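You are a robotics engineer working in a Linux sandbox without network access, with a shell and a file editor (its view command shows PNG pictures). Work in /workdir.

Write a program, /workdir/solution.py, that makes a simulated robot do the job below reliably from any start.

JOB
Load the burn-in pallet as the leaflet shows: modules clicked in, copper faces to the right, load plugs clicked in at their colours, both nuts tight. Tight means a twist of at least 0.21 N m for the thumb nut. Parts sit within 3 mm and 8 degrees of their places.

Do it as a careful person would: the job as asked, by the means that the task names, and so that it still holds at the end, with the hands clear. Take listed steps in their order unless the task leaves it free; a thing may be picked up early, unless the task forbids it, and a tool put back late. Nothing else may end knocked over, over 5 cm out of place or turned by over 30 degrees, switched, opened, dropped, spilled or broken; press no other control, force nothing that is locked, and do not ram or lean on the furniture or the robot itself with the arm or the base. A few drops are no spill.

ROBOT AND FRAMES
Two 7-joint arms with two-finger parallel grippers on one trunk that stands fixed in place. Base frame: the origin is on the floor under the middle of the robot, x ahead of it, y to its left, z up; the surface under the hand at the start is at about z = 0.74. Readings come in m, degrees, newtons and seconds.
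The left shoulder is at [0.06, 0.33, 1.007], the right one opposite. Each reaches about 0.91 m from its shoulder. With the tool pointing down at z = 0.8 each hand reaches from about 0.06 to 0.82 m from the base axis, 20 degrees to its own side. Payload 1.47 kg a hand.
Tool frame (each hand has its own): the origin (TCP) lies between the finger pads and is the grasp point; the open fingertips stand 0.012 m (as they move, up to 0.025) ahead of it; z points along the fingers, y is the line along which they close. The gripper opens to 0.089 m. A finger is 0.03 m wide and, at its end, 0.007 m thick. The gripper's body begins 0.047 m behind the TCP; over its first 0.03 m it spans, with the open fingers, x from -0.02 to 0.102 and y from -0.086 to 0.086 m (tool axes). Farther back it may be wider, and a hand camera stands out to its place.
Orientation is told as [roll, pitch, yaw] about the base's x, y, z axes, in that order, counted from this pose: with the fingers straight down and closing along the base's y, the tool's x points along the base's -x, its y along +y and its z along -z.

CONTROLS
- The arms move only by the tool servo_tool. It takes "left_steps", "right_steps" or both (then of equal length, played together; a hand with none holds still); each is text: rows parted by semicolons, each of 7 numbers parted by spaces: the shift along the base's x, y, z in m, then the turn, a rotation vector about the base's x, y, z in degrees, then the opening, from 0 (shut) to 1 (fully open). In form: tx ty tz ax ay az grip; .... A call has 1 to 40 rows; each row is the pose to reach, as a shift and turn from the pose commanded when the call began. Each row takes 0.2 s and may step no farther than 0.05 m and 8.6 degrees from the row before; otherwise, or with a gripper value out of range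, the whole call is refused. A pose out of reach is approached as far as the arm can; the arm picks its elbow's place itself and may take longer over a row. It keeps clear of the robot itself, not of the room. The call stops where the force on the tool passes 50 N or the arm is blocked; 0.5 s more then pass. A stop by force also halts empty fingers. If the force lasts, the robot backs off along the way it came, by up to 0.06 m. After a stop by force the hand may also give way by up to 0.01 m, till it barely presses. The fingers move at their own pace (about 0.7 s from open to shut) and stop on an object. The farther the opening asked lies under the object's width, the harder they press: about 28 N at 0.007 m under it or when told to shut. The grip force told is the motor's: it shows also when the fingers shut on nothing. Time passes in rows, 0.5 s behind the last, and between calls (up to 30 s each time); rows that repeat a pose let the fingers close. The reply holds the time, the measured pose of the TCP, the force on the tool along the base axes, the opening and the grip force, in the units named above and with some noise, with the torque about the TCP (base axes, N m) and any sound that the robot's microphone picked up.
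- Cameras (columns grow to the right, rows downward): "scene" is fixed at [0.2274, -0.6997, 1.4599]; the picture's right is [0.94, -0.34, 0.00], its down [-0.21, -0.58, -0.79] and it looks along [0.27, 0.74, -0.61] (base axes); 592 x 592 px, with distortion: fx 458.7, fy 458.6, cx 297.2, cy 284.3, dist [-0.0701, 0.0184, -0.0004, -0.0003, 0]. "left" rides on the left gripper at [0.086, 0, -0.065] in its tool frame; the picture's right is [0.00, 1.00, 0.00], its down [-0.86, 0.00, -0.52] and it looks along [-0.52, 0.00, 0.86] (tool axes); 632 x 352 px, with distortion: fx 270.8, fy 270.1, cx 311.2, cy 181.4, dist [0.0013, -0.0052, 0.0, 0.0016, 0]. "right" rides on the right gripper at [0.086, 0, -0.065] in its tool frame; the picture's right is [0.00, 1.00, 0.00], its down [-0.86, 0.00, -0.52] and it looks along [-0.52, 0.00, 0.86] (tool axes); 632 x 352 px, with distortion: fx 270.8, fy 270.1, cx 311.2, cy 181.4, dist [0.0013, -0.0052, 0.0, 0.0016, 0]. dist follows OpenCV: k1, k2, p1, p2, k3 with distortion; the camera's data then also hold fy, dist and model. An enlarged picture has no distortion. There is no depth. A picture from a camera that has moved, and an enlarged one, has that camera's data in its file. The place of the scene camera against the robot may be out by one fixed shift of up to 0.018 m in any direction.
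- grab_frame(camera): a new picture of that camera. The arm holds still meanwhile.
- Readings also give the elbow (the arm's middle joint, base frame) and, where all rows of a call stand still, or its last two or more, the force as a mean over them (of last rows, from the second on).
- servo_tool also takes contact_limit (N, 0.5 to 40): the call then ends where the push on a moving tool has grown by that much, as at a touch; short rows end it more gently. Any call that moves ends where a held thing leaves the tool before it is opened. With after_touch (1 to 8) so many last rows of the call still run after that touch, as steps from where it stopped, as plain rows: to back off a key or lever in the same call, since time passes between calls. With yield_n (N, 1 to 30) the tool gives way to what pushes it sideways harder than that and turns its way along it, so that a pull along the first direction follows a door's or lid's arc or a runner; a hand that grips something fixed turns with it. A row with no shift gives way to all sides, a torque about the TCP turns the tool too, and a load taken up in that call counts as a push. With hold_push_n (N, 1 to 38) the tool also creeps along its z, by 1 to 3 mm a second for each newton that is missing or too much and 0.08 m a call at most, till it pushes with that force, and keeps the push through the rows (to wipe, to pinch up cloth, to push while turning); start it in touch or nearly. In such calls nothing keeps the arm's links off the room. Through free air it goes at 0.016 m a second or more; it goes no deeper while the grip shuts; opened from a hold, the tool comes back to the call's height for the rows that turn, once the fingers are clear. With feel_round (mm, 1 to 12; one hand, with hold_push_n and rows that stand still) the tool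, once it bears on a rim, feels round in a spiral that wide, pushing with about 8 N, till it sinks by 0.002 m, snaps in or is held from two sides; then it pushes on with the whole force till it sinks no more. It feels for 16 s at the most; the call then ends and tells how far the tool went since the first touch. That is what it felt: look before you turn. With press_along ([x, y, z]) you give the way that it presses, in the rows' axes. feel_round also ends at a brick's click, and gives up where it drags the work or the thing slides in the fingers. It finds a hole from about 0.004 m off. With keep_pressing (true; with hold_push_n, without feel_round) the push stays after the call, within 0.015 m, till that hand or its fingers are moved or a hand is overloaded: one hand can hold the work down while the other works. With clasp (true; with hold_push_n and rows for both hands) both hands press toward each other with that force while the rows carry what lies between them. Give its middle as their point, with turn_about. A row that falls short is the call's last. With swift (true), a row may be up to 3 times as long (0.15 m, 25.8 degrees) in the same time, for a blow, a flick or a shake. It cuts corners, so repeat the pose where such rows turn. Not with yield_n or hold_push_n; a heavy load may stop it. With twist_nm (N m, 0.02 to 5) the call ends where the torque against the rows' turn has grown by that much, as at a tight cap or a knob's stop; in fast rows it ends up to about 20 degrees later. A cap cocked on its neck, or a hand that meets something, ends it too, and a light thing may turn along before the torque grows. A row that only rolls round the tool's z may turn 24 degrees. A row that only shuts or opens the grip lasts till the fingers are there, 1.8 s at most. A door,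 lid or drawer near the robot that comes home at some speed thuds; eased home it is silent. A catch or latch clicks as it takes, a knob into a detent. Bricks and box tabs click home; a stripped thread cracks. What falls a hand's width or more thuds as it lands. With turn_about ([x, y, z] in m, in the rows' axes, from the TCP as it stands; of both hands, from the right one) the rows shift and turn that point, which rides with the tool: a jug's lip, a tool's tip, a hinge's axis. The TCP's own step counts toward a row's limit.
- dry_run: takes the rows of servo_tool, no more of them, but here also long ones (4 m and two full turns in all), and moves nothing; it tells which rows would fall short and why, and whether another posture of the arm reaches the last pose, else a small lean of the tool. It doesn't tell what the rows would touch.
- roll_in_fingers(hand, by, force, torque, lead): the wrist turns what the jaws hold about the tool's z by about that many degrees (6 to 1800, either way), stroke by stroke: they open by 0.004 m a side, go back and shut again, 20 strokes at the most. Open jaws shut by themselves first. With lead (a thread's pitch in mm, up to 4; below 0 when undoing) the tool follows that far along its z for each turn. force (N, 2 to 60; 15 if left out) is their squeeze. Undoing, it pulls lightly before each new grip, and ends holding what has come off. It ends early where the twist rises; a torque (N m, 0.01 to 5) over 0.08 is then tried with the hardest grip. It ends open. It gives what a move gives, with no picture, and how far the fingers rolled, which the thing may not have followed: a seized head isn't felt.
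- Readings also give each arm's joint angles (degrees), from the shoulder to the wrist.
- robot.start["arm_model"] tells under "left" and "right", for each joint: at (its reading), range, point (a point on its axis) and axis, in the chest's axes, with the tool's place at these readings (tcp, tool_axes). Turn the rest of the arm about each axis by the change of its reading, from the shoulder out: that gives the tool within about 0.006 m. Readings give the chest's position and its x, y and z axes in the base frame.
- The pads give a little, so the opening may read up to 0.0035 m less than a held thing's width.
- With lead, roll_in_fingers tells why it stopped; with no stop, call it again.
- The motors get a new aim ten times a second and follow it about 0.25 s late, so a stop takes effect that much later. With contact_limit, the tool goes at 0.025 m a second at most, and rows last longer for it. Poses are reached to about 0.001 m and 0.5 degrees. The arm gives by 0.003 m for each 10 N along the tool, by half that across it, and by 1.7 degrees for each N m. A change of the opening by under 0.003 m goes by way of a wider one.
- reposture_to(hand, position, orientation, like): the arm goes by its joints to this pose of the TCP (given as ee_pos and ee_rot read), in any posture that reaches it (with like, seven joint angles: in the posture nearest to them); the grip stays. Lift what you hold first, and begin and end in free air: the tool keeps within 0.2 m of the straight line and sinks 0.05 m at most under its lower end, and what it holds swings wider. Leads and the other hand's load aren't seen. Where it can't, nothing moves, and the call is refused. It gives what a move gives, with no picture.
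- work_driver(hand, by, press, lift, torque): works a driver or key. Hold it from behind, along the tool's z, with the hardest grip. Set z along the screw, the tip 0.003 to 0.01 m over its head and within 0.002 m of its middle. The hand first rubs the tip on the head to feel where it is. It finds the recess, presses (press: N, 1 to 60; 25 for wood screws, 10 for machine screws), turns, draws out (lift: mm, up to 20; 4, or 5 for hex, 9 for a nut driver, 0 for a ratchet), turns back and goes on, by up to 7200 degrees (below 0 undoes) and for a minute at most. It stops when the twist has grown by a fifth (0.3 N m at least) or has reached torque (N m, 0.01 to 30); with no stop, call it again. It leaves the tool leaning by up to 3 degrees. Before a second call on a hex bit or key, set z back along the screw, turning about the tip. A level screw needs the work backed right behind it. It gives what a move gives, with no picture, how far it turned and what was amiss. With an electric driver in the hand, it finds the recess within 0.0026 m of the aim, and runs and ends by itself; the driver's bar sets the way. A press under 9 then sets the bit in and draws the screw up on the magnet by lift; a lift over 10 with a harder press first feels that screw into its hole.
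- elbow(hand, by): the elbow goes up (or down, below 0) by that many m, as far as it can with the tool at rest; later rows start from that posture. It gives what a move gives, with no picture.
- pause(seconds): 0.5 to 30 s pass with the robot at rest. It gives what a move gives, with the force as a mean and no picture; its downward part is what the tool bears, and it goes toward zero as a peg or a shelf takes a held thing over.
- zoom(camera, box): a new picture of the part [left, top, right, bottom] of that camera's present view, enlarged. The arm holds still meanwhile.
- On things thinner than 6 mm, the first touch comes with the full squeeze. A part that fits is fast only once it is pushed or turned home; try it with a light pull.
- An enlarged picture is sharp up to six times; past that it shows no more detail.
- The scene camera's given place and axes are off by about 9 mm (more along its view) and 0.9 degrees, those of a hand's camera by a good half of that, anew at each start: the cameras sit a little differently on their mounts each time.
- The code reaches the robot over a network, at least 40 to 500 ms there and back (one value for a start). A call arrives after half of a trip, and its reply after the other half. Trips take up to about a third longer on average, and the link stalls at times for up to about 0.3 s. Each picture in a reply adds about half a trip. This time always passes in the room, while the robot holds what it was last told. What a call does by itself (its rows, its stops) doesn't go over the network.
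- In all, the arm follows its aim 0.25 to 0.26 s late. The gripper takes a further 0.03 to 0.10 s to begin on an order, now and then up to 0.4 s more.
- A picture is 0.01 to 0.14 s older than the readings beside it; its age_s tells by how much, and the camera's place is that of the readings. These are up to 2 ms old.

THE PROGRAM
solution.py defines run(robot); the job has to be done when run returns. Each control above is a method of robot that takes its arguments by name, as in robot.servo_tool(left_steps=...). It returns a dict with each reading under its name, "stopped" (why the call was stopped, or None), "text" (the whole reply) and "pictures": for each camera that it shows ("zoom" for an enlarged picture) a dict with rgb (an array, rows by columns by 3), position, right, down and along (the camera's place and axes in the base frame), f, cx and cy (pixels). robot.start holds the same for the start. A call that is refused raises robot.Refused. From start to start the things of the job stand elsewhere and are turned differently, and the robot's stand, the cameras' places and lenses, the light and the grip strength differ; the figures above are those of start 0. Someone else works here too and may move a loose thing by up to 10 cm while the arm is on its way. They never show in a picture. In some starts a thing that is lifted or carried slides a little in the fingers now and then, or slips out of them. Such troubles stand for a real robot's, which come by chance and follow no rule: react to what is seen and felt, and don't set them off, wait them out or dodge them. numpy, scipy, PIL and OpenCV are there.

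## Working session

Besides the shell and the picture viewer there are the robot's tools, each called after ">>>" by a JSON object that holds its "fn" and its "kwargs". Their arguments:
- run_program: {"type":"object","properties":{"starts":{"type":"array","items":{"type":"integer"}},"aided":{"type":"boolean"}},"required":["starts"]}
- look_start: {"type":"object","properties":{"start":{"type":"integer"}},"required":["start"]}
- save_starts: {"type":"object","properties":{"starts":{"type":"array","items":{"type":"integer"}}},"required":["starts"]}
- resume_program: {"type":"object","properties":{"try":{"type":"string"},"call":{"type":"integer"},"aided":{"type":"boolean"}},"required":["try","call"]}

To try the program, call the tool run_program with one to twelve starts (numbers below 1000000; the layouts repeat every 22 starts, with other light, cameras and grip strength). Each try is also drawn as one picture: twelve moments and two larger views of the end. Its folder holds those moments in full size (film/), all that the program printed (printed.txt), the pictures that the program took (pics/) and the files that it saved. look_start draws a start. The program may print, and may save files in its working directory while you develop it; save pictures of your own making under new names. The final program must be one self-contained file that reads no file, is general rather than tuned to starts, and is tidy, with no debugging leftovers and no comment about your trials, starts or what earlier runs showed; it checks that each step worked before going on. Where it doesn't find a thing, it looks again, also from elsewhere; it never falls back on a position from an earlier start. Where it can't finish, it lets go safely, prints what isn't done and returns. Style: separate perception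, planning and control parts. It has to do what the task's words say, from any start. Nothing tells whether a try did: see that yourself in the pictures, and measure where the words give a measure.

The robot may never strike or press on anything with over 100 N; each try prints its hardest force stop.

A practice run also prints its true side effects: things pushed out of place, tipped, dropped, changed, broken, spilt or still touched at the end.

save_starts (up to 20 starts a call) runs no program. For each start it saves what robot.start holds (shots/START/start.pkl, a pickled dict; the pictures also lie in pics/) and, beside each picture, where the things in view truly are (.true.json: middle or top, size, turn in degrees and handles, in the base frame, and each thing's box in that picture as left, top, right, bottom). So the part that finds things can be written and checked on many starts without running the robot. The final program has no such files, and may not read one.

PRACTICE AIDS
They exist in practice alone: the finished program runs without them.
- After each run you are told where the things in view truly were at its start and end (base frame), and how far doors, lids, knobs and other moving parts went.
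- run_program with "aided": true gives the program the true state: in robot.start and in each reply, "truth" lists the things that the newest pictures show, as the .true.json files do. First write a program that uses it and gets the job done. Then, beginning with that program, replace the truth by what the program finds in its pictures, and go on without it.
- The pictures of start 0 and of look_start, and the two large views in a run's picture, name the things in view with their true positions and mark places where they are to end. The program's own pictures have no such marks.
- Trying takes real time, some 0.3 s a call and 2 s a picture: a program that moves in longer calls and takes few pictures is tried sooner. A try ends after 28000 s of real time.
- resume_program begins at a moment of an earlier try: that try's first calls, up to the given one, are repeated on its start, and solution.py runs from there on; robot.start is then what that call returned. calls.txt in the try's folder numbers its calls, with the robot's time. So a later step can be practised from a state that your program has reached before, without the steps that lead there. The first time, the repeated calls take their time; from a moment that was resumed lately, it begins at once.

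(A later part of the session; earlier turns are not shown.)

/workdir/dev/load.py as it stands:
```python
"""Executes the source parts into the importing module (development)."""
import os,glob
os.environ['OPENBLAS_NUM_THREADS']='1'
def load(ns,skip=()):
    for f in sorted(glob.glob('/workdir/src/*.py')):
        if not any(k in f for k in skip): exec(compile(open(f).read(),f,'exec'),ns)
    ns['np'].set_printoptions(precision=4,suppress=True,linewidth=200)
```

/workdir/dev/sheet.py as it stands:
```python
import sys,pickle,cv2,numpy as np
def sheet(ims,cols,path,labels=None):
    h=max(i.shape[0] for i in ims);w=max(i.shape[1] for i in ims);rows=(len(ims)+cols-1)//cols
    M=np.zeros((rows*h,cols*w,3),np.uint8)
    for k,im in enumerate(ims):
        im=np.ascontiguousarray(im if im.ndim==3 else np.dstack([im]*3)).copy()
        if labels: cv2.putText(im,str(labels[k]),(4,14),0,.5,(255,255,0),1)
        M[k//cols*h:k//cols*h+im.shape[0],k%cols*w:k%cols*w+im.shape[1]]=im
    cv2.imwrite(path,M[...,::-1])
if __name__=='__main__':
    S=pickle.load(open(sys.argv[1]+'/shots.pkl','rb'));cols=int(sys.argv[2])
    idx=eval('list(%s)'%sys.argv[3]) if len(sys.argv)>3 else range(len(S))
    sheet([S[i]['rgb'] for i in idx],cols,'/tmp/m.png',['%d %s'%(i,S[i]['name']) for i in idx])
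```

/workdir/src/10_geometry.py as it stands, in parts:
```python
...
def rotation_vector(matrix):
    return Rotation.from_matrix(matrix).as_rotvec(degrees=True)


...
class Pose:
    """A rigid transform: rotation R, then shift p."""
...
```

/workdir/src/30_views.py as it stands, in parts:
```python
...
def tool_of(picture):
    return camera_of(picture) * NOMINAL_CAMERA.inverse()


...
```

```bash
cd /workdir; ls runs; for d in runs/011*; do tail -1 $d/log.txt; done; cat runs/011_start1/log.txt
```

```text
002_start0
003_start0
004_start0
004_start3
005_start22
006_start22
007_start22
008_start22
009_start22
010_start22
011_start1
011_start2
011_start3
011_start4
011_start5
011_start6
1797883917.9267082 1797884043.7434554
1797883943.4353604 1797884061.473434
1797883946.0396287 1797884064.2040837
1797883917.911877 1797884049.7394636
1797883917.9222584 1797884037.4878826
1797883917.9346974 1797884035.5130303
left True [0.4109 0.47   0.9903] [-25.9 -32.2   0.3 148.9  12.1  45.7 -32.9] [-11. -33. -13. 149.   1.  45. -24.] [0.24]
left True [0.5491 0.47   0.9806] [-18.5  -9.9   1.  137.   21.8  24.7 -35.2] [ 18. -12. -35. 137.   7.  23. -24.] [0.1]
left True [0.6991 0.47   0.9806] [-15.4  16.6   2.  105.6  13.4  28.2 -23.9] [-34.  18.  22. 106.   2.  28. -16.] [0.05]
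left True [0.6991 0.17   0.9806] [ 16.4  18.1  -1.4 103.5 -15.2  29.1  26.6] [ 24.  18.  -9. 104. -11.  29.  24.] [0.06]
left True [0.5491 0.17   0.9806] [ 20.1  -7.7  -0.1 134.2 -23.7  25.9  38.8] [-29. -13.  48. 136.  -3.  24.  24.] [0.11]
left True [0.4109 0.17   0.9903] [ 26.4 -30.7   2.1 147.3 -11.4  46.2  35. ] [ 20. -31.   8. 147.  -7.  46.  32.] [0.23]
left True [0.4346 0.0053 0.9156] [ 42.9  -4.8  -2.3 145.4  -1.7   8.7   1.5] [ 41.  -5.   0. 146.   0.   8.  -0.] [0.03]
left True [0.495  0.0034 0.926 ] [ 41.9  15.4  -3.5 104.7  -4.6  58.8  80. ] [ 42.  15.  -3. 105.  -5.  59.  80.] [0.08]
left True [ 0.5167 -0.0658  0.8951] [34.  39.2 10.4 72.1 -6.4 79.4  3.5] [41. 39. -0. 72.  0. 79. -0.] [0.03]
left True [ 0.4451 -0.0542  0.926 ] [ 18.3  17.2  27.9 104.5  -3.8  59.2 -73.9] [ 40.  15.   3. 105.   5.  59. -80.] [0.08]
left True [0.3  0.55 1.06] [-32.5 -30.6  -7.8 129.5  -3.9  80.7  -3.7] [-44. -30.   1. 130.   0.  80.  -8.] [0.36]
right True [ 0.4109 -0.42    0.9903] [-23.5 -36.3   5.9 151.2  13.3  46.9 -25.9] [ -8. -37.  -8. 152.   1.  46. -16.] [0.27]
right True [ 0.5491 -0.42    0.9806] [-19.1 -12.3   7.9 139.4  18.3  23.3 -25.9] [  9. -13. -20. 140.   5.  22. -16.] [0.1]
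right True [ 0.6991 -0.42    0.9806] [-17.   14.5   8.6 108.7   5.6  26.4 -13.6] [-30.  16.  23. 109.  -2.  26.  -8.] [0.05]
right True [ 0.6991 -0.12    0.9806] [ 15.7  20.7   5.   98.9 -22.4  32.9  35.8] [ 41.  22. -24. 100.  -4.  31.  24.] [0.06]
right True [ 0.5491 -0.12    0.9806] [ 19.6  -4.    6.3 130.  -27.6  28.4  47.5] [-42. -12.  66. 131.  -6.  26.  32.] [0.1]
right True [ 0.4109 -0.12    0.9903] [ 24.9 -24.3  10.3 142.3  -9.9  45.4  40.9] [ 24. -25.  11. 142.  -9.  46.  40.] [0.2]
right True [ 0.433  -0.0454  0.9156] [ 39.1  -9.8  -1.8 150.6  -1.    8.    0.7] [ 37. -10.   0. 151.   0.   8.   0.] [0.04]
right True [0.4472 0.0133 0.926 ] [ 43.6  10.3  -4.1 111.6   6.5  57.1 -81.2] [ 35.  11.   5. 111.   5.  57. -80.] [0.08]
right True [0.5194 0.0205 0.8951] [ 49.2  33.4 -16.2  82.6   8.7  75.1  -5.2] [37. 33.  0. 82.  0. 75.  0.] [0.03]
right True [ 0.4934 -0.0472  0.926 ] [ 66.4  12.3 -33.4 111.6   2.1  56.9  75. ] [ 40.  11.  -5. 111.  -5.  57.  80.] [0.08]
right True [ 0.3  -0.55  1.06] [ 36.1 -58.5 -46.9 125.8 -38.9  99.3  34.1] [-44. -30.   1. 130.   0.  80.  -8.] [0.36]
1797883917.9267082 1797884043.7434554
```

```bash
cd /workdir; python3 dev/sheet.py runs/011_start2 3 "(2,3,13,12,1,4,14,11,0,5,15,10)"; python3 - <<'E'
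import sys; sys.path.insert(0,'/workdir/dev')
from load import load
load(globals()); import pickle
for k in range(1,7):
    S=pickle.load(open(f'runs/011_start{k}/shots.pkl','rb'))
    for h in ('left','right'):
        D=[]
        for s in S:
            if s['cam']!=h: continue
            r=s['reading'];T=Pose(r[h+'_ee_pos'],Rotation.from_euler('xyz',r[h+'_ee_rot'],degrees=True).as_matrix()@TOOL_DOWN);C=tool_of(s)
            D.append(np.r_[(C.p-T.p)*1e3,T.R.T@(C.p-T.p)*1e3,rotation_vector(C.R@T.R.T)])
        print(k,h,np.mean(D,0).round(2),np.std(D,0).round(2))
E
```

```text
1 left [ 0.53  0.   -0.42  0.25 -0.08  0.54 -0.06 -0.01 -0.04] [0.15 0.11 0.13 0.25 0.27 0.12 0.03 0.03 0.04]
1 right [-0.24 -0.02  0.4  -0.11  0.01 -0.48 -0.05 -0.03 -0.02] [0.19 0.13 0.11 0.09 0.13 0.1  0.02 0.02 0.05]
2 left [-0.79 -0.01 -0.68 -0.79  0.08  0.34 -0.05  0.05 -0.04] [0.2  0.12 0.16 0.51 0.3  0.29 0.03 0.03 0.03]
2 right [ 0.03 -0.12  0.45  0.14  0.12 -0.45 -0.04  0.02 -0.05] [0.23 0.13 0.2  0.19 0.15 0.18 0.03 0.03 0.03]
3 left [-0.69  0.11 -0.3  -0.62 -0.03  0.04  0.01  0.01  0.03] [0.18 0.14 0.2  0.34 0.32 0.26 0.03 0.03 0.04]
3 right [-0.01 -0.15  0.41  0.07  0.16 -0.42 -0.01  0.01  0.02] [0.21 0.17 0.15 0.18 0.18 0.11 0.03 0.02 0.03]
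4 left [ 0.01  0.71 -0.59 -0.22 -0.53  0.51  0.03 -0.05  0.07] [0.17 0.22 0.17 0.45 0.33 0.22 0.03 0.02 0.04]
4 right [-0.04 -0.23  0.33 -0.01  0.21 -0.33  0.03 -0.05  0.07] [0.13 0.14 0.2  0.2  0.12 0.18 0.03 0.03 0.02]
5 left [-0.46 -0.58 -0.57 -0.5   0.47  0.34  0.06 -0.01 -0.04] [0.23 0.14 0.1  0.5  0.28 0.2  0.02 0.03 0.03]
5 right [-0.05  0.34  0.35  0.14 -0.26 -0.35  0.07  0.01 -0.06] [0.18 0.16 0.14 0.2  0.22 0.13 0.03 0.02 0.02]
6 left [-0.46 -0.35 -0.21 -0.41  0.32  0.02  0.05  0.    0.1 ] [0.11 0.08 0.25 0.34 0.14 0.23 0.03 0.02 0.04]
6 right [-0.07  0.17  0.42  0.1  -0.11 -0.44  0.05  0.02  0.07] [0.22 0.16 0.15 0.15 0.21 0.15 0.03 0.02 0.03]
```

View /tmp/m.png

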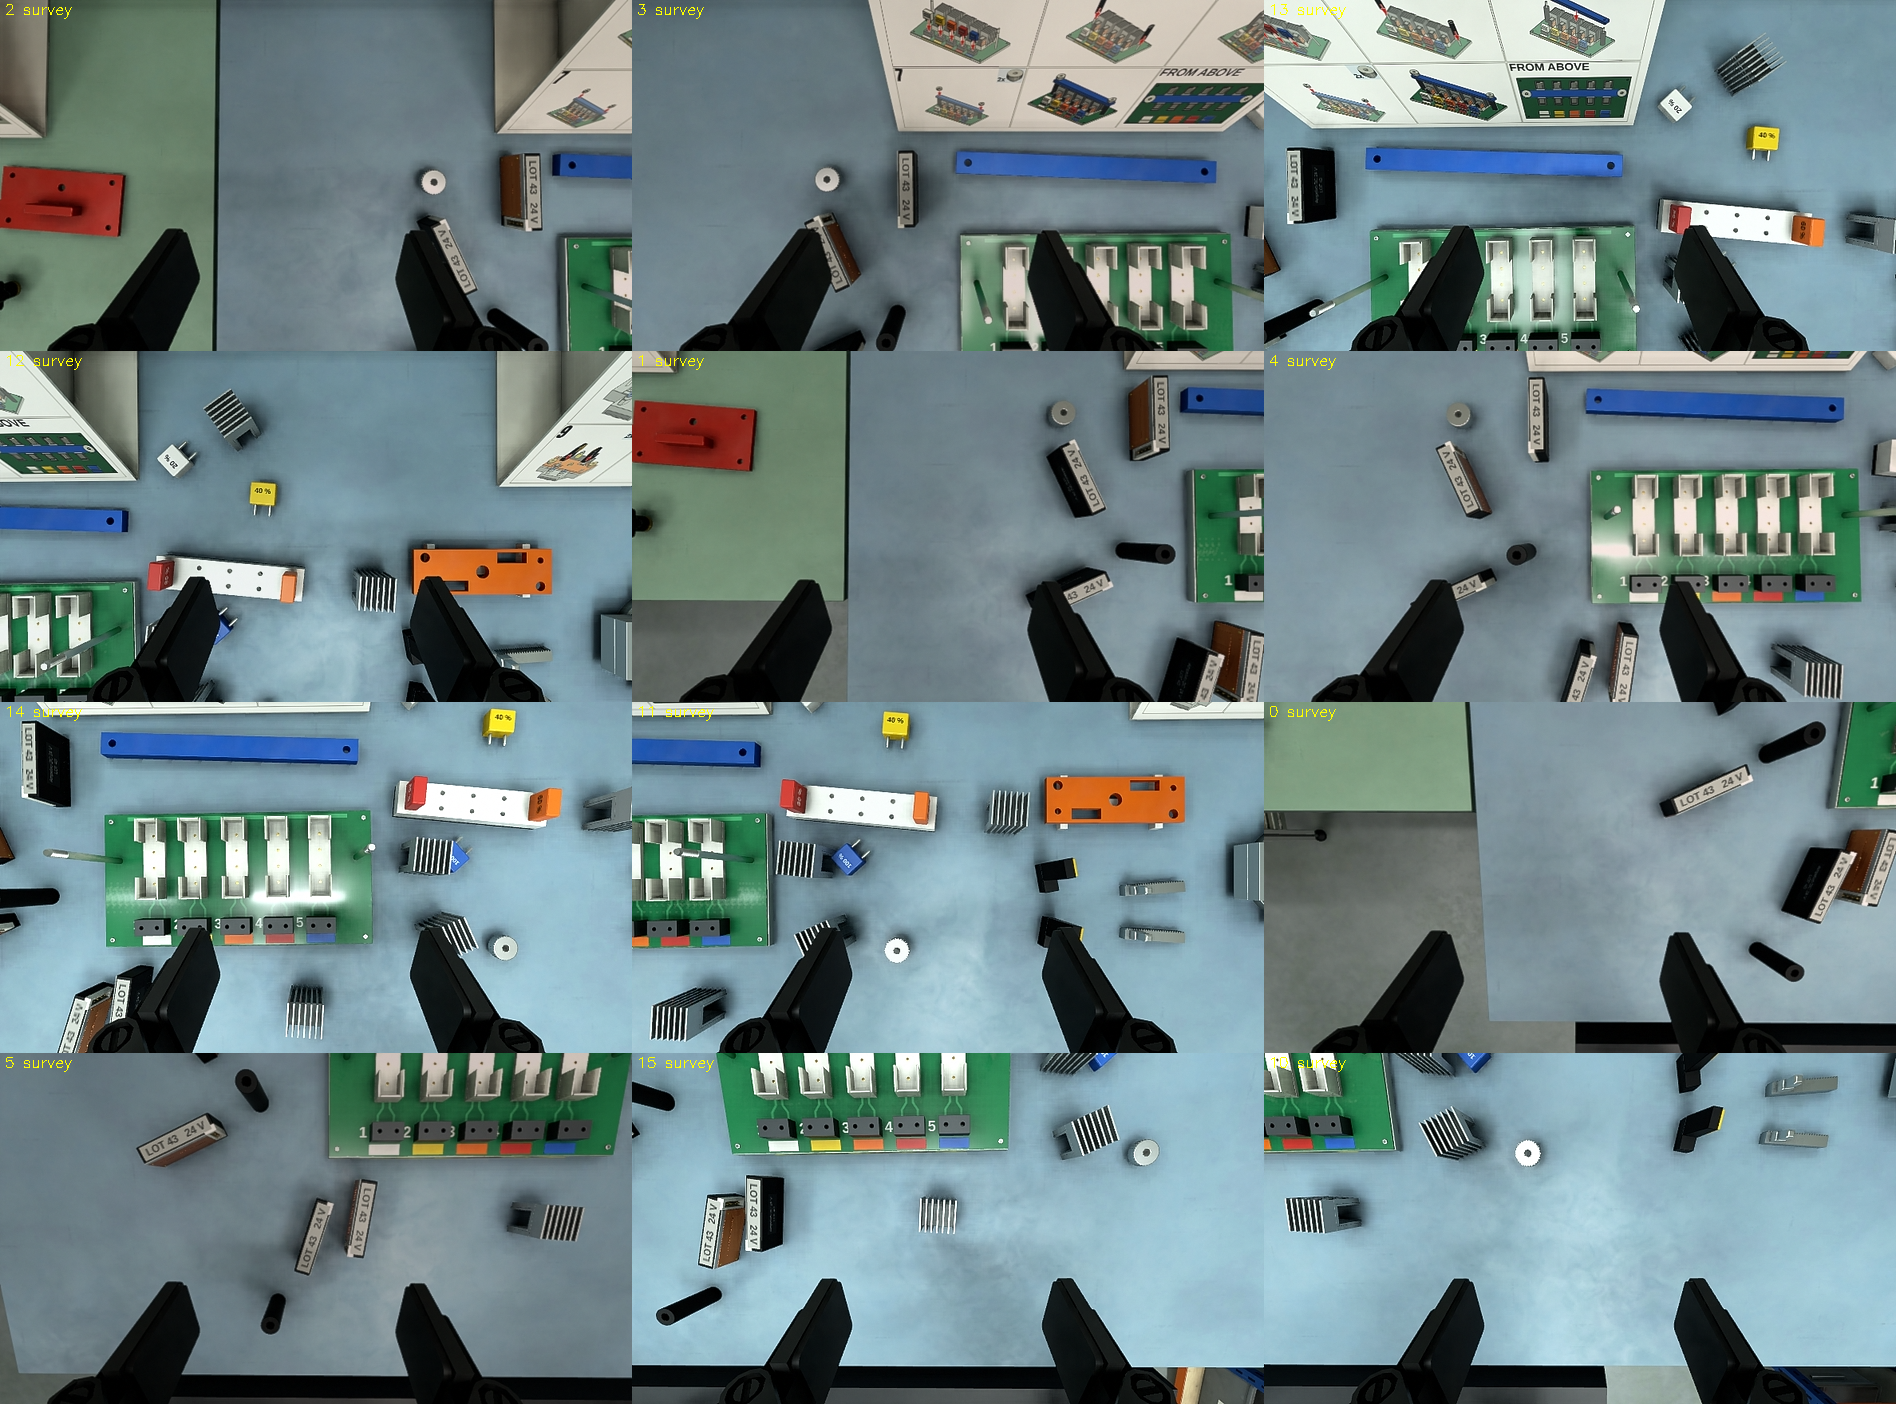

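>>> {"fn": "run_program", "kwargs": {"starts": [0,7,8,9,10,11,12,13,14,15,16,17], "aided": true}}

```text
start 0: the program ran to its end; ended at 92 s after 64 calls; force stops 0; side effects: none; picture: runs/012_start0/film.png
truly, at the start (base frame, m): burn-in pallet middle [0.604, 0.122, 0.793], turned -91.0 degrees; locking bar middle [0.723, 0.13, 0.746], turned -90.0 degrees; heat sink middle [0.424, 0.116, 0.767], turned -30.0 degrees; heat sink middle [0.424, 0.03, 0.767], turned -160.0 degrees; heat sink middle [0.317, -0.151, 0.767], turned 35.0 degrees; heat sink middle [0.789, -0.317, 0.767], turned 173.0 degrees; heat sink middle [0.776, -0.17, 0.767], turned -174.0 degrees; long sleeve middle [0.604, 0.51, 0.773], turned -125.0 degrees; long sleeve middle [0.767, 0.259, 0.773], turned 113.0 degrees; power module middle [0.368, 0.27, 0.761], turned 160.0 degrees; power module middle [0.489, 0.388, 0.761], turned 87.0 degrees; power module middle [0.466, 0.542, 0.761], turned -68.0 degrees; power module middle [0.65, 0.357, 0.761], turned -95.0 degrees; power module middle [0.657, 0.455, 0.761], turned -101.0 degrees; white load plug middle [0.566, -0.109, 0.748], turned -125.0 degrees; yellow load plug middle [0.563, -0.308, 0.748], turned 82.0 degrees
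truly, at the end (base frame, m): burn-in pallet middle [0.604, 0.122, 0.793], turned -91.0 degrees; locking bar middle [0.723, 0.13, 0.746], turned -90.0 degrees; heat sink middle [0.424, 0.116, 0.767], turned -30.0 degrees; heat sink middle [0.424, 0.03, 0.767], turned -160.0 degrees; heat sink middle [0.317, -0.151, 0.767], turned 35.0 degrees; heat sink middle [0.789, -0.317, 0.767], turned 173.0 degrees; heat sink middle [0.776, -0.17, 0.767], turned -174.0 degrees; long sleeve middle [0.604, 0.51, 0.773], turned -125.0 degrees; long sleeve middle [0.767, 0.259, 0.773], turned 113.0 degrees; power module middle [0.368, 0.27, 0.761], turned 160.0 degrees; power module middle [0.489, 0.388, 0.761], turned 87.0 degrees; power module middle [0.466, 0.542, 0.761], turned -68.0 degrees; power module middle [0.65, 0.357, 0.761], turned -95.0 degrees; power module middle [0.657, 0.455, 0.761], turned -101.0 degrees; white load plug middle [0.566, -0.109, 0.748], turned -125.0 degrees; yellow load plug middle [0.563, -0.308, 0.748], turned 82.0 degrees

start 7: the program ran to its end; ended at 108 s after 64 calls; force stops 0; side effects: none; picture: runs/012_start7/film.png
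truly, at the start (base frame, m): burn-in pallet middle [0.515, 0.016, 0.793], turned 6.0 degrees; locking bar middle [0.753, -0.028, 0.746], turned -86.0 degrees; heat sink middle [0.424, -0.296, 0.767], turned -119.0 degrees; heat sink middle [0.672, -0.133, 0.767], turned 172.0 degrees; heat sink middle [0.911, -0.285, 0.767], turned -161.0 degrees; heat sink middle [0.594, -0.428, 0.767], turned 154.0 degrees; heat sink middle [0.501, -0.268, 0.767], turned -75.0 degrees; long sleeve middle [0.623, 0.385, 0.773], turned 168.0 degrees; long sleeve middle [0.769, 0.237, 0.773], turned -50.0 degrees; power module middle [0.519, 0.22, 0.761], turned -55.0 degrees; power module middle [0.435, 0.189, 0.761], turned -13.0 degrees; power module middle [0.386, 0.413, 0.761], turned -1.0 degrees; power module middle [0.579, 0.153, 0.761], turned 94.0 degrees; power module middle [0.63, 0.271, 0.761], turned 38.0 degrees; white load plug middle [0.527, -0.157, 0.748], turned -138.0 degrees; yellow load plug middle [0.707, -0.362, 0.768], turned 0.0 degrees
truly, at the end (base frame, m): burn-in pallet middle [0.515, 0.016, 0.793], turned 6.0 degrees; locking bar middle [0.753, -0.028, 0.746], turned -86.0 degrees; heat sink middle [0.424, -0.296, 0.767], turned -119.0 degrees; heat sink middle [0.672, -0.133, 0.767], turned 172.0 degrees; heat sink middle [0.911, -0.285, 0.767], turned -161.0 degrees; heat sink middle [0.594, -0.428, 0.767], turned 154.0 degrees; heat sink middle [0.501, -0.268, 0.767], turned -75.0 degrees; long sleeve middle [0.623, 0.385, 0.773], turned 168.0 degrees; long sleeve middle [0.769, 0.237, 0.773], turned -50.0 degrees; power module middle [0.519, 0.22, 0.761], turned -55.0 degrees; power module middle [0.435, 0.189, 0.761], turned -13.0 degrees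; power module middle [0.386, 0.413, 0.761], turned -1.0 degrees; power module middle [0.579, 0.153, 0.761], turned 94.0 degrees; power module middle [0.63, 0.271, 0.761], turned 38.0 degrees; white load plug middle [0.527, -0.157, 0.748], turned -138.0 degrees; yellow load plug middle [0.707, -0.362, 0.768], turned 0.0 degrees

start 8: the program ran to its end; ended at 101 s after 64 calls; force stops 0; side effects: none; picture: runs/012_start8/film.png
truly, at the start (base frame, m): burn-in pallet middle [0.6, -0.03, 0.793], turned -92.0 degrees; locking bar middle [0.729, 0.003, 0.746], turned -91.0 degrees; heat sink middle [0.441, -0.388, 0.767], turned 96.0 degrees; heat sink middle [0.511, -0.245, 0.767], turned 157.0 degrees; heat sink middle [0.435, -0.308, 0.767], turned -75.0 degrees; heat sink middle [0.629, -0.451, 0.767], turned -20.0 degrees; heat sink middle [0.387, -0.087, 0.767], turned -172.0 degrees; long sleeve middle [0.579, 0.363, 0.773], turned -155.0 degrees; long sleeve middle [0.773, 0.364, 0.773], turned 176.0 degrees; power module middle [0.439, 0.18, 0.761], turned 77.0 degrees; power module middle [0.545, 0.238, 0.761], turned -96.0 degrees; power module middle [0.487, 0.311, 0.761], turned -145.0 degrees; power module middle [0.688, 0.236, 0.761], turned -82.0 degrees; power module middle [0.749, 0.306, 0.761], turned 64.0 degrees; white load plug middle [0.771, -0.314, 0.748], turned -166.0 degrees; yellow load plug middle [0.801, -0.44, 0.748], turned 94.0 degrees
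truly, at the end (base frame, m): burn-in pallet middle [0.6, -0.03, 0.793], turned -92.0 degrees; locking bar middle [0.729, 0.003, 0.746], turned -91.0 degrees; heat sink middle [0.441, -0.388, 0.767], turned 96.0 degrees; heat sink middle [0.511, -0.245, 0.767], turned 157.0 degrees; heat sink middle [0.435, -0.308, 0.767], turned -75.0 degrees; heat sink middle [0.629, -0.451, 0.767], turned -20.0 degrees; heat sink middle [0.387, -0.087, 0.767], turned -172.0 degrees; long sleeve middle [0.579, 0.363, 0.773], turned -155.0 degrees; long sleeve middle [0.773, 0.364, 0.773], turned 176.0 degrees; power module middle [0.439, 0.18, 0.761], turned 77.0 degrees; power module middle [0.545, 0.238, 0.761], turned -96.0 degrees; power module middle [0.487, 0.311, 0.761], turned -145.0 degrees; power module middle [0.688, 0.236, 0.761], turned -82.0 degrees; power module middle [0.749, 0.306, 0.761], turned 64.0 degrees; white load plug middle [0.771, -0.314, 0.748], turned -166.0 degrees; yellow load plug middle [0.801, -0.44, 0.748], turned 94.0 degrees

start 9: the program ran to its end; ended at 105 s after 64 calls; force stops 0; side effects: none; picture: runs/012_start9/film.png
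truly, at the start (base frame, m): burn-in pallet middle [0.577, 0.081, 0.793], turned -90.0 degrees; locking bar middle [0.739, 0.097, 0.746], turned -94.0 degrees; heat sink middle [0.829, -0.228, 0.767], turned -122.0 degrees; heat sink middle [0.433, -0.276, 0.767], turned -11.0 degrees; heat sink middle [0.563, -0.37, 0.767], turned -17.0 degrees; heat sink middle [0.562, -0.195, 0.767], turned -82.0 degrees; heat sink middle [0.428, -0.151, 0.767], turned -128.0 degrees; long sleeve middle [0.668, 0.499, 0.773], turned 65.0 degrees; long sleeve middle [0.726, 0.458, 0.773], turned 19.0 degrees; power module middle [0.397, 0.182, 0.761], turned -88.0 degrees; power module middle [0.55, 0.353, 0.761], turned -76.0 degrees; power module middle [0.449, 0.442, 0.761], turned -83.0 degrees; power module middle [0.668, 0.314, 0.761], turned -109.0 degrees; power module middle [0.571, 0.421, 0.761], turned -108.0 degrees; white load plug middle [0.704, -0.176, 0.768], turned 3.0 degrees; yellow load plug middle [0.673, -0.377, 0.748], turned 23.0 degrees
truly, at the end (base frame, m): burn-in pallet middle [0.577, 0.081, 0.793], turned -90.0 degrees; locking bar middle [0.739, 0.097, 0.746], turned -94.0 degrees; heat sink middle [0.829, -0.228, 0.767], turned -122.0 degrees; heat sink middle [0.433, -0.276, 0.767], turned -11.0 degrees; heat sink middle [0.563, -0.37, 0.767], turned -17.0 degrees; heat sink middle [0.562, -0.195, 0.767], turned -82.0 degrees; heat sink middle [0.428, -0.151, 0.767], turned -128.0 degrees; long sleeve middle [0.668, 0.499, 0.773], turned 65.0 degrees; long sleeve middle [0.726, 0.458, 0.773], turned 19.0 degrees; power module middle [0.397, 0.182, 0.761], turned -88.0 degrees; power module middle [0.55, 0.353, 0.761], turned -76.0 degrees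; power module middle [0.449, 0.442, 0.761], turned -83.0 degrees; power module middle [0.668, 0.314, 0.761], turned -109.0 degrees; power module middle [0.571, 0.421, 0.761], turned -108.0 degrees; white load plug middle [0.704, -0.176, 0.768], turned 3.0 degrees; yellow load plug middle [0.673, -0.377, 0.748], turned 23.0 degrees

start 10: the program ran to its end; ended at 115 s after 64 calls; force stops 0; side effects: none; picture: runs/012_start10/film.png
truly, at the start (base frame, m): burn-in pallet middle [0.534, -0.027, 0.793], turned -84.0 degrees; locking bar middle [0.736, -0.02, 0.746], turned -93.0 degrees; heat sink middle [0.621, -0.398, 0.767], turned 36.0 degrees; heat sink middle [0.615, -0.302, 0.767], turned 29.0 degrees; heat sink middle [0.749, -0.445, 0.767], turned 140.0 degrees; heat sink middle [0.78, -0.302, 0.767], turned 26.0 degrees; heat sink middle [0.459, -0.431, 0.767], turned 40.0 degrees; long sleeve middle [0.825, 0.262, 0.773], turned -165.0 degrees; long sleeve middle [0.495, 0.368, 0.773], turned -60.0 degrees; power module middle [0.505, 0.203, 0.761], turned -59.0 degrees; power module middle [0.555, 0.276, 0.761], turned -80.0 degrees; power module middle [0.573, 0.42, 0.761], turned -2.0 degrees; power module middle [0.69, 0.187, 0.761], turned 80.0 degrees; power module middle [0.696, 0.285, 0.761], turned -18.0 degrees; white load plug middle [0.697, -0.26, 0.768], turned 2.0 degrees; yellow load plug middle [0.69, -0.423, 0.748], turned -22.0 degrees
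truly, at the end (base frame, m): burn-in pallet middle [0.534, -0.027, 0.793], turned -84.0 degrees; locking bar middle [0.736, -0.02, 0.746], turned -93.0 degrees; heat sink middle [0.621, -0.398, 0.767], turned 36.0 degrees; heat sink middle [0.615, -0.302, 0.767], turned 29.0 degrees; heat sink middle [0.749, -0.445, 0.767], turned 140.0 degrees; heat sink middle [0.78, -0.302, 0.767], turned 26.0 degrees; heat sink middle [0.459, -0.431, 0.767], turned 40.0 degrees; long sleeve middle [0.825, 0.262, 0.773], turned -165.0 degrees; long sleeve middle [0.495, 0.368, 0.773], turned -60.0 degrees; power module middle [0.505, 0.203, 0.761], turned -59.0 degrees; power module middle [0.555, 0.276, 0.761], turned -80.0 degrees; power module middle [0.573, 0.42, 0.761], turned -2.0 degrees; power module middle [0.69, 0.187, 0.761], turned 80.0 degrees; power module middle [0.696, 0.285, 0.761], turned -18.0 degrees; white load plug middle [0.697, -0.26, 0.768], turned 2.0 degrees; yellow load plug middle [0.69, -0.423, 0.748], turned -22.0 degrees

start 11: the program ran to its end; ended at 105 s after 64 calls; force stops 0; side effects: none; picture: runs/012_start11/film.png
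truly, at the start (base frame, m): burn-in pallet middle [0.532, 0.132, 0.793], turned -66.0 degrees; locking bar middle [0.742, 0.123, 0.746], turned -92.0 degrees; heat sink middle [0.804, -0.205, 0.767], turned 140.0 degrees; heat sink middle [0.42, -0.236, 0.767], turned -75.0 degrees; heat sink middle [0.49, -0.221, 0.767], turned -50.0 degrees; heat sink middle [0.367, -0.12, 0.767], turned -64.0 degrees; heat sink middle [0.777, -0.291, 0.767], turned -133.0 degrees; long sleeve middle [0.835, 0.487, 0.773], turned 177.0 degrees; long sleeve middle [0.534, 0.423, 0.773], turned 138.0 degrees; power module middle [0.406, 0.392, 0.761], turned -167.0 degrees; power module middle [0.593, 0.477, 0.761], turned -82.0 degrees; power module middle [0.56, 0.566, 0.761], turned 95.0 degrees; power module middle [0.64, 0.368, 0.761], turned -83.0 degrees; power module middle [0.744, 0.426, 0.761], turned -86.0 degrees; white load plug middle [0.744, -0.136, 0.748], turned 67.0 degrees; yellow load plug middle [0.744, -0.2, 0.748], turned -15.0 degrees
truly, at the end (base frame, m): burn-in pallet middle [0.532, 0.132, 0.793], turned -66.0 degrees; locking bar middle [0.742, 0.123, 0.746], turned -92.0 degrees; heat sink middle [0.804, -0.205, 0.767], turned 140.0 degrees; heat sink middle [0.42, -0.236, 0.767], turned -75.0 degrees; heat sink middle [0.49, -0.221, 0.767], turned -50.0 degrees; heat sink middle [0.367, -0.12, 0.767], turned -64.0 degrees; heat sink middle [0.777, -0.291, 0.767], turned -133.0 degrees; long sleeve middle [0.835, 0.487, 0.773], turned 177.0 degrees; long sleeve middle [0.534, 0.423, 0.773], turned 138.0 degrees; power module middle [0.406, 0.392, 0.761], turned -167.0 degrees; power module middle [0.593, 0.477, 0.761], turned -82.0 degrees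; power module middle [0.56, 0.566, 0.761], turned 95.0 degrees; power module middle [0.64, 0.368, 0.761], turned -83.0 degrees; power module middle [0.744, 0.426, 0.761], turned -86.0 degrees; white load plug middle [0.744, -0.136, 0.748], turned 67.0 degrees; yellow load plug middle [0.744, -0.2, 0.748], turned -15.0 degrees

start 12: the program ran to its end; ended at 87 s after 64 calls; force stops 0; side effects: none; picture: runs/012_start12/film.png
truly, at the start (base frame, m): burn-in pallet middle [0.583, 0.08, 0.793], turned -90.0 degrees; locking bar middle [0.739, 0.092, 0.746], turned -96.0 degrees; heat sink middle [0.342, -0.175, 0.767], turned -82.0 degrees; heat sink middle [0.37, 0.003, 0.767], turned 62.0 degrees; heat sink middle [0.445, -0.254, 0.767], turned 46.0 degrees; heat sink middle [0.551, -0.157, 0.767], turned 49.0 degrees; heat sink middle [0.619, -0.215, 0.767], turned 93.0 degrees; long sleeve middle [0.492, 0.398, 0.773], turned -64.0 degrees; long sleeve middle [0.639, 0.388, 0.773], turned 115.0 degrees; power module middle [0.435, 0.253, 0.761], turned -90.0 degrees; power module middle [0.421, 0.43, 0.761], turned 26.0 degrees; power module middle [0.58, 0.458, 0.761], turned 17.0 degrees; power module middle [0.686, 0.301, 0.761], turned -89.0 degrees; power module middle [0.712, 0.344, 0.761], turned -86.0 degrees; white load plug middle [0.698, -0.177, 0.768], turned 0.0 degrees; yellow load plug middle [0.698, -0.253, 0.768], turned 0.0 degrees
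truly, at the end (base frame, m): burn-in pallet middle [0.583, 0.08, 0.793], turned -90.0 degrees; locking bar middle [0.739, 0.092, 0.746], turned -96.0 degrees; heat sink middle [0.342, -0.175, 0.767], turned -82.0 degrees; heat sink middle [0.37, 0.003, 0.767], turned 62.0 degrees; heat sink middle [0.445, -0.254, 0.767], turned 46.0 degrees; heat sink middle [0.551, -0.157, 0.767], turned 49.0 degrees; heat sink middle [0.619, -0.215, 0.767], turned 93.0 degrees; long sleeve middle [0.492, 0.398, 0.773], turned -64.0 degrees; long sleeve middle [0.639, 0.388, 0.773], turned 115.0 degrees; power module middle [0.435, 0.253, 0.761], turned -90.0 degrees; power module middle [0.421, 0.43, 0.761], turned 26.0 degrees; power module middle [0.58, 0.458, 0.761], turned 17.0 degrees; power module middle [0.686, 0.301, 0.761], turned -89.0 degrees; power module middle [0.712, 0.344, 0.761], turned -86.0 degrees; white load plug middle [0.698, -0.177, 0.768], turned 0.0 degrees; yellow load plug middle [0.698, -0.253, 0.768], turned 0.0 degrees

start 13: the program ran to its end; ended at 86 s after 64 calls; force stops 0; side effects: none; picture: runs/012_start13/film.png
truly, at the start (base frame, m): burn-in pallet middle [0.488, 0.067, 0.793], turned -8.0 degrees; locking bar middle [0.764, 0.124, 0.746], turned -90.0 degrees; heat sink middle [0.412, -0.125, 0.767], turned 137.0 degrees; heat sink middle [0.79, -0.217, 0.767], turned -13.0 degrees; heat sink middle [0.326, -0.258, 0.767], turned 24.0 degrees; heat sink middle [0.512, -0.373, 0.767], turned 144.0 degrees; heat sink middle [0.553, -0.135, 0.767], turned 85.0 degrees; long sleeve middle [0.832, 0.408, 0.773], turned 176.0 degrees; long sleeve middle [0.708, 0.41, 0.773], turned 152.0 degrees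; power module middle [0.472, 0.228, 0.761], turned -80.0 degrees; power module middle [0.56, 0.386, 0.761], turned 5.0 degrees; power module middle [0.441, 0.427, 0.761], turned -173.0 degrees; power module middle [0.647, 0.256, 0.761], turned -74.0 degrees; power module middle [0.654, 0.316, 0.761], turned -98.0 degrees; white load plug middle [0.694, -0.167, 0.768], turned 1.0 degrees; yellow load plug middle [0.639, -0.339, 0.748], turned -75.0 degrees
truly, at the end (base frame, m): burn-in pallet middle [0.488, 0.067, 0.793], turned -8.0 degrees; locking bar middle [0.764, 0.124, 0.746], turned -90.0 degrees; heat sink middle [0.412, -0.125, 0.767], turned 137.0 degrees; heat sink middle [0.79, -0.217, 0.767], turned -13.0 degrees; heat sink middle [0.326, -0.258, 0.767], turned 24.0 degrees; heat sink middle [0.512, -0.373, 0.767], turned 144.0 degrees; heat sink middle [0.553, -0.135, 0.767], turned 85.0 degrees; long sleeve middle [0.832, 0.408, 0.773], turned 176.0 degrees; long sleeve middle [0.708, 0.41, 0.773], turned 152.0 degrees; power module middle [0.472, 0.228, 0.761], turned -80.0 degrees; power module middle [0.56, 0.386, 0.761], turned 5.0 degrees; power module middle [0.441, 0.427, 0.761], turned -173.0 degrees; power module middle [0.647, 0.256, 0.761], turned -74.0 degrees; power module middle [0.654, 0.316, 0.761], turned -98.0 degrees; yellow load plug middle [0.639, -0.339, 0.748], turned -75.0 degrees; orange load plug middle [0.697, -0.396, 0.748], turned 73.0 degrees

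start 14: the program ran to its end; ended at 101 s after 64 calls; force stops 0; side effects: none; picture: runs/012_start14/film.png
truly, at the start (base frame, m): burn-in pallet middle [0.542, -0.038, 0.793], turned -91.0 degrees; locking bar middle [0.748, -0.016, 0.746], turned -91.0 degrees; heat sink middle [0.343, -0.347, 0.767], turned -65.0 degrees; heat sink middle [0.523, -0.346, 0.767], turned 112.0 degrees; heat sink middle [0.599, -0.268, 0.767], turned -28.0 degrees; heat sink middle [0.506, -0.461, 0.767], turned 103.0 degrees; heat sink middle [0.759, -0.223, 0.767], turned 82.0 degrees; long sleeve middle [0.768, 0.375, 0.773], turned -102.0 degrees; long sleeve middle [0.746, 0.329, 0.773], turned -133.0 degrees; power module middle [0.426, 0.19, 0.761], turned 128.0 degrees; power module middle [0.51, 0.39, 0.761], turned -6.0 degrees; power module middle [0.583, 0.312, 0.761], turned -86.0 degrees; power module middle [0.572, 0.197, 0.761], turned -75.0 degrees; power module middle [0.667, 0.271, 0.761], turned -91.0 degrees; white load plug middle [0.669, -0.251, 0.768], turned 5.0 degrees; yellow load plug middle [0.651, -0.429, 0.748], turned 129.0 degrees
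truly, at the end (base frame, m): burn-in pallet middle [0.542, -0.038, 0.793], turned -91.0 degrees; locking bar middle [0.748, -0.016, 0.746], turned -91.0 degrees; heat sink middle [0.343, -0.347, 0.767], turned -65.0 degrees; heat sink middle [0.523, -0.346, 0.767], turned 112.0 degrees; heat sink middle [0.599, -0.268, 0.767], turned -28.0 degrees; heat sink middle [0.506, -0.461, 0.767], turned 103.0 degrees; heat sink middle [0.759, -0.223, 0.767], turned 82.0 degrees; long sleeve middle [0.768, 0.375, 0.773], turned -102.0 degrees; long sleeve middle [0.746, 0.329, 0.773], turned -133.0 degrees; power module middle [0.426, 0.19, 0.761], turned 128.0 degrees; power module middle [0.51, 0.39, 0.761], turned -6.0 degrees; power module middle [0.583, 0.312, 0.761], turned -86.0 degrees; power module middle [0.572, 0.197, 0.761], turned -75.0 degrees; power module middle [0.667, 0.271, 0.761], turned -91.0 degrees; white load plug middle [0.669, -0.251, 0.768], turned 5.0 degrees; yellow load plug middle [0.651, -0.429, 0.748], turned 129.0 degrees

start 15: the program ran to its end; ended at 94 s after 64 calls; force stops 0; side effects: none; picture: runs/012_start15/film.png
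truly, at the start (base frame, m): burn-in pallet middle [0.477, 0.071, 0.793], turned -94.0 degrees; locking bar middle [0.743, 0.063, 0.746], turned -87.0 degrees; heat sink middle [0.862, -0.234, 0.767], turned 95.0 degrees; heat sink middle [0.65, 0.072, 0.767], turned 14.0 degrees; heat sink middle [0.443, -0.176, 0.767], turned 12.0 degrees; heat sink middle [0.53, -0.189, 0.767], turned -58.0 degrees; heat sink middle [0.482, -0.302, 0.767], turned 39.0 degrees; long sleeve middle [0.634, 0.457, 0.773], turned -117.0 degrees; long sleeve middle [0.708, 0.449, 0.773], turned -68.0 degrees; power module middle [0.494, 0.311, 0.761], turned -102.0 degrees; power module middle [0.61, 0.301, 0.761], turned -93.0 degrees; power module middle [0.498, 0.412, 0.761], turned -155.0 degrees; power module middle [0.636, 0.197, 0.761], turned 17.0 degrees; power module middle [0.601, 0.397, 0.761], turned -104.0 degrees; white load plug middle [0.698, -0.177, 0.768], turned 0.0 degrees; yellow load plug middle [0.781, -0.278, 0.748], turned -86.0 degrees
truly, at the end (base frame, m): burn-in pallet middle [0.477, 0.071, 0.793], turned -94.0 degrees; locking bar middle [0.743, 0.063, 0.746], turned -87.0 degrees; heat sink middle [0.862, -0.234, 0.767], turned 95.0 degrees; heat sink middle [0.65, 0.072, 0.767], turned 14.0 degrees; heat sink middle [0.443, -0.176, 0.767], turned 12.0 degrees; heat sink middle [0.53, -0.189, 0.767], turned -58.0 degrees; heat sink middle [0.482, -0.302, 0.767], turned 39.0 degrees; long sleeve middle [0.634, 0.457, 0.773], turned -117.0 degrees; long sleeve middle [0.708, 0.449, 0.773], turned -68.0 degrees; power module middle [0.494, 0.311, 0.761], turned -102.0 degrees; power module middle [0.61, 0.301, 0.761], turned -93.0 degrees; power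 module middle [0.498, 0.412, 0.761], turned -155.0 degrees; power module middle [0.636, 0.197, 0.761], turned 17.0 degrees; power module middle [0.601, 0.397, 0.761], turned -104.0 degrees; white load plug middle [0.698, -0.177, 0.768], turned 0.0 degrees; yellow load plug middle [0.781, -0.278, 0.748], turned -86.0 degrees

start 16: the program ran to its end; ended at 89 s after 64 calls; force stops 0; side effects: none; picture: runs/012_start16/film.png
truly, at the start (base frame, m): burn-in pallet middle [0.502, 0.102, 0.793], turned 148.0 degrees; locking bar middle [0.745, 0.068, 0.746], turned -89.0 degrees; heat sink middle [0.502, -0.144, 0.767], turned -161.0 degrees; heat sink middle [0.408, -0.298, 0.767], turned 94.0 degrees; heat sink middle [0.683, -0.377, 0.767], turned -141.0 degrees; heat sink middle [0.757, -0.152, 0.767], turned -176.0 degrees; heat sink middle [0.608, -0.127, 0.767], turned -157.0 degrees; long sleeve middle [0.36, 0.388, 0.773], turned 173.0 degrees; long sleeve middle [0.547, 0.482, 0.773], turned 90.0 degrees; power module middle [0.572, 0.301, 0.761], turned -100.0 degrees; power module middle [0.541, 0.373, 0.761], turned -86.0 degrees; power module middle [0.657, 0.423, 0.761], turned 78.0 degrees; power module middle [0.767, 0.346, 0.761], turned -162.0 degrees; power module middle [0.679, 0.373, 0.761], turned -89.0 degrees; white load plug middle [0.636, -0.191, 0.748], turned 123.0 degrees; yellow load plug middle [0.555, -0.222, 0.748], turned -32.0 degrees
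truly, at the end (base frame, m): burn-in pallet middle [0.502, 0.102, 0.793], turned 148.0 degrees; locking bar middle [0.745, 0.068, 0.746], turned -89.0 degrees; heat sink middle [0.502, -0.144, 0.767], turned -161.0 degrees; heat sink middle [0.408, -0.298, 0.767], turned 94.0 degrees; heat sink middle [0.683, -0.377, 0.767], turned -141.0 degrees; heat sink middle [0.757, -0.152, 0.767], turned -176.0 degrees; heat sink middle [0.608, -0.127, 0.767], turned -157.0 degrees; long sleeve middle [0.36, 0.388, 0.773], turned 173.0 degrees; long sleeve middle [0.547, 0.482, 0.773], turned 90.0 degrees; power module middle [0.572, 0.301, 0.761], turned -100.0 degrees; power module middle [0.541, 0.373, 0.761], turned -86.0 degrees; power module middle [0.657, 0.423, 0.761], turned 78.0 degrees; power module middle [0.767, 0.346, 0.761], turned -162.0 degrees; power module middle [0.679, 0.373, 0.761], turned -89.0 degrees; white load plug middle [0.636, -0.191, 0.748], turned 123.0 degrees; yellow load plug middle [0.555, -0.222, 0.748], turned -32.0 degrees

start 17: the program ran to its end; ended at 87 s after 64 calls; force stops 0; side effects: none; picture: runs/012_start17/film.png
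truly, at the start (base frame, m): burn-in pallet middle [0.591, 0.1, 0.793], turned -89.0 degrees; locking bar middle [0.74, 0.094, 0.746], turned -81.0 degrees; heat sink middle [0.421, -0.066, 0.767], turned -8.0 degrees; heat sink middle [0.519, -0.376, 0.767], turned -170.0 degrees; heat sink middle [0.536, -0.218, 0.767], turned 2.0 degrees; heat sink middle [0.451, -0.225, 0.767], turned 44.0 degrees; heat sink middle [0.408, 0.159, 0.767], turned -93.0 degrees; long sleeve middle [0.838, 0.361, 0.773], turned -77.0 degrees; long sleeve middle [0.333, 0.16, 0.773], turned -152.0 degrees; power module middle [0.522, 0.337, 0.761], turned -107.0 degrees; power module middle [0.567, 0.422, 0.761], turned -102.0 degrees; power module middle [0.44, 0.435, 0.761], turned 115.0 degrees; power module middle [0.637, 0.306, 0.761], turned -92.0 degrees; power module middle [0.635, 0.356, 0.761], turned 92.0 degrees; white load plug middle [0.628, -0.119, 0.748], turned -129.0 degrees; yellow load plug middle [0.623, -0.267, 0.748], turned -95.0 degrees
truly, at the end (base frame, m): burn-in pallet middle [0.591, 0.1, 0.793], turned -89.0 degrees; locking bar middle [0.74, 0.094, 0.746], turned -81.0 degrees; heat sink middle [0.421, -0.066, 0.767], turned -8.0 degrees; heat sink middle [0.519, -0.376, 0.767], turned -170.0 degrees; heat sink middle [0.536, -0.218, 0.767], turned 2.0 degrees; heat sink middle [0.451, -0.225, 0.767], turned 44.0 degrees; heat sink middle [0.408, 0.159, 0.767], turned -93.0 degrees; long sleeve middle [0.838, 0.361, 0.773], turned -77.0 degrees; long sleeve middle [0.333, 0.16, 0.773], turned -152.0 degrees; power module middle [0.522, 0.337, 0.761], turned -107.0 degrees; power module middle [0.567, 0.422, 0.761], turned -102.0 degrees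; power module middle [0.44, 0.435, 0.761], turned 115.0 degrees; power module middle [0.637, 0.306, 0.761], turned -92.0 degrees; power module middle [0.635, 0.356, 0.761], turned 92.0 degrees; white load plug middle [0.628, -0.119, 0.748], turned -129.0 degrees; yellow load plug middle [0.623, -0.267, 0.748], turned -95.0 degrees
```

>>> {"fn": "run_program", "kwargs": {"starts": [18,19], "aided": true}}

```text
start 18: the program ran to its end; ended at 89 s after 64 calls; force stops 0; side effects: none; picture: runs/013_start18/film.png
truly, at the start (base frame, m): burn-in pallet middle [0.565, 0.142, 0.793], turned -92.0 degrees; locking bar middle [0.73, 0.184, 0.746], turned -99.0 degrees; heat sink middle [0.435, -0.294, 0.767], turned 127.0 degrees; heat sink middle [0.427, 0.13, 0.767], turned -162.0 degrees; heat sink middle [0.486, -0.208, 0.767], turned -73.0 degrees; heat sink middle [0.468, -0.107, 0.767], turned -119.0 degrees; heat sink middle [0.679, -0.287, 0.767], turned 165.0 degrees; long sleeve middle [0.365, 0.277, 0.773], turned 170.0 degrees; long sleeve middle [0.739, 0.544, 0.773], turned -11.0 degrees; power module middle [0.511, 0.451, 0.761], turned 10.0 degrees; power module middle [0.314, 0.348, 0.761], turned -39.0 degrees; power module middle [0.495, 0.606, 0.761], turned 53.0 degrees; power module middle [0.59, 0.375, 0.761], turned -91.0 degrees; power module middle [0.607, 0.458, 0.761], turned -115.0 degrees; white load plug middle [0.648, -0.15, 0.748], turned -77.0 degrees; yellow load plug middle [0.698, -0.153, 0.768], turned 0.0 degrees
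truly, at the end (base frame, m): burn-in pallet middle [0.565, 0.142, 0.793], turned -92.0 degrees; locking bar middle [0.73, 0.184, 0.746], turned -99.0 degrees; heat sink middle [0.435, -0.294, 0.767], turned 127.0 degrees; heat sink middle [0.427, 0.13, 0.767], turned -162.0 degrees; heat sink middle [0.486, -0.208, 0.767], turned -73.0 degrees; heat sink middle [0.468, -0.107, 0.767], turned -119.0 degrees; heat sink middle [0.679, -0.287, 0.767], turned 165.0 degrees; long sleeve middle [0.365, 0.277, 0.773], turned 170.0 degrees; long sleeve middle [0.739, 0.544, 0.773], turned -11.0 degrees; power module middle [0.511, 0.451, 0.761], turned 10.0 degrees; power module middle [0.314, 0.348, 0.761], turned -39.0 degrees; power module middle [0.495, 0.606, 0.761], turned 53.0 degrees; power module middle [0.59, 0.375, 0.761], turned -91.0 degrees; power module middle [0.607, 0.458, 0.761], turned -115.0 degrees; white load plug middle [0.648, -0.15, 0.748], turned -77.0 degrees; yellow load plug middle [0.698, -0.153, 0.768], turned 0.0 degrees

start 19: the program ran to its end; ended at 104 s after 64 calls; force stops 0; side effects: none; picture: runs/013_start19/film.png
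truly, at the start (base frame, m): burn-in pallet middle [0.518, -0.012, 0.793], turned -91.0 degrees; locking bar middle [0.793, -0.016, 0.746], turned -82.0 degrees; heat sink middle [0.627, -0.493, 0.767], turned -160.0 degrees; heat sink middle [0.385, -0.354, 0.767], turned -54.0 degrees; heat sink middle [0.836, -0.317, 0.767], turned -152.0 degrees; heat sink middle [0.725, -0.478, 0.767], turned 53.0 degrees; heat sink middle [0.533, -0.236, 0.767], turned -63.0 degrees; long sleeve middle [0.746, 0.431, 0.773], turned -141.0 degrees; long sleeve middle [0.642, 0.119, 0.773], turned -41.0 degrees; power module middle [0.601, 0.245, 0.761], turned -67.0 degrees; power module middle [0.516, 0.298, 0.761], turned -178.0 degrees; power module middle [0.579, 0.4, 0.761], turned 98.0 degrees; power module middle [0.72, 0.196, 0.761], turned -62.0 degrees; power module middle [0.746, 0.315, 0.761], turned 28.0 degrees; white load plug middle [0.655, -0.195, 0.748], turned 79.0 degrees; yellow load plug middle [0.748, -0.353, 0.768], turned 0.0 degrees
truly, at the end (base frame, m): burn-in pallet middle [0.518, -0.012, 0.793], turned -91.0 degrees; locking bar middle [0.793, -0.016, 0.746], turned -82.0 degrees; heat sink middle [0.627, -0.493, 0.767], turned -160.0 degrees; heat sink middle [0.385, -0.354, 0.767], turned -54.0 degrees; heat sink middle [0.836, -0.317, 0.767], turned -152.0 degrees; heat sink middle [0.725, -0.478, 0.767], turned 53.0 degrees; heat sink middle [0.533, -0.236, 0.767], turned -63.0 degrees; long sleeve middle [0.746, 0.431, 0.773], turned -141.0 degrees; long sleeve middle [0.642, 0.119, 0.773], turned -41.0 degrees; power module middle [0.601, 0.245, 0.761], turned -67.0 degrees; power module middle [0.516, 0.298, 0.761], turned -178.0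 degrees; power module middle [0.579, 0.4, 0.761], turned 98.0 degrees; power module middle [0.72, 0.196, 0.761], turned -62.0 degrees; power module middle [0.746, 0.315, 0.761], turned 28.0 degrees; white load plug middle [0.655, -0.195, 0.748], turned 79.0 degrees; yellow load plug middle [0.748, -0.353, 0.768], turned 0.0 degrees
```

```bash
cd /workdir; for d in runs/012* runs/013*; do tail -1 $d/log.txt; done; grep -l False runs/01[123]*/log.txt; mkdir -p data; for d in runs/01[123]_start*; do k=${d##*start}; cp $d/shots.pkl data/shots$k.pkl; cp $d/truth.pkl data/truth$k.pkl; done; df -h . | tail -1; du -sh runs
```

```text
1797884137.6733108 1797884276.8342628
1797884170.8370938 1797884334.3472052
1797884205.280031 1797884358.1850624
1797884203.7675798 1797884341.7533748
1797884170.417673 1797884304.1971388
1797884134.211791 1797884276.972967
1797884170.916763 1797884317.457802
1797884170.599087 1797884310.1020668
1797884199.9730308 1797884339.738128
1797884204.6563106 1797884355.881638
1797884134.826505 1797884283.7865624
1797884134.2317665 1797884287.5880413
1797884389.081573 1797884537.8510838
1797884389.2610438 1797884551.835606
runs/011_start2/log.txt
runs/011_start4/log.txt
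runs/012_start16/log.txt
/dev/vda        252G  2.4G   79G   3% /
666M	runs
```

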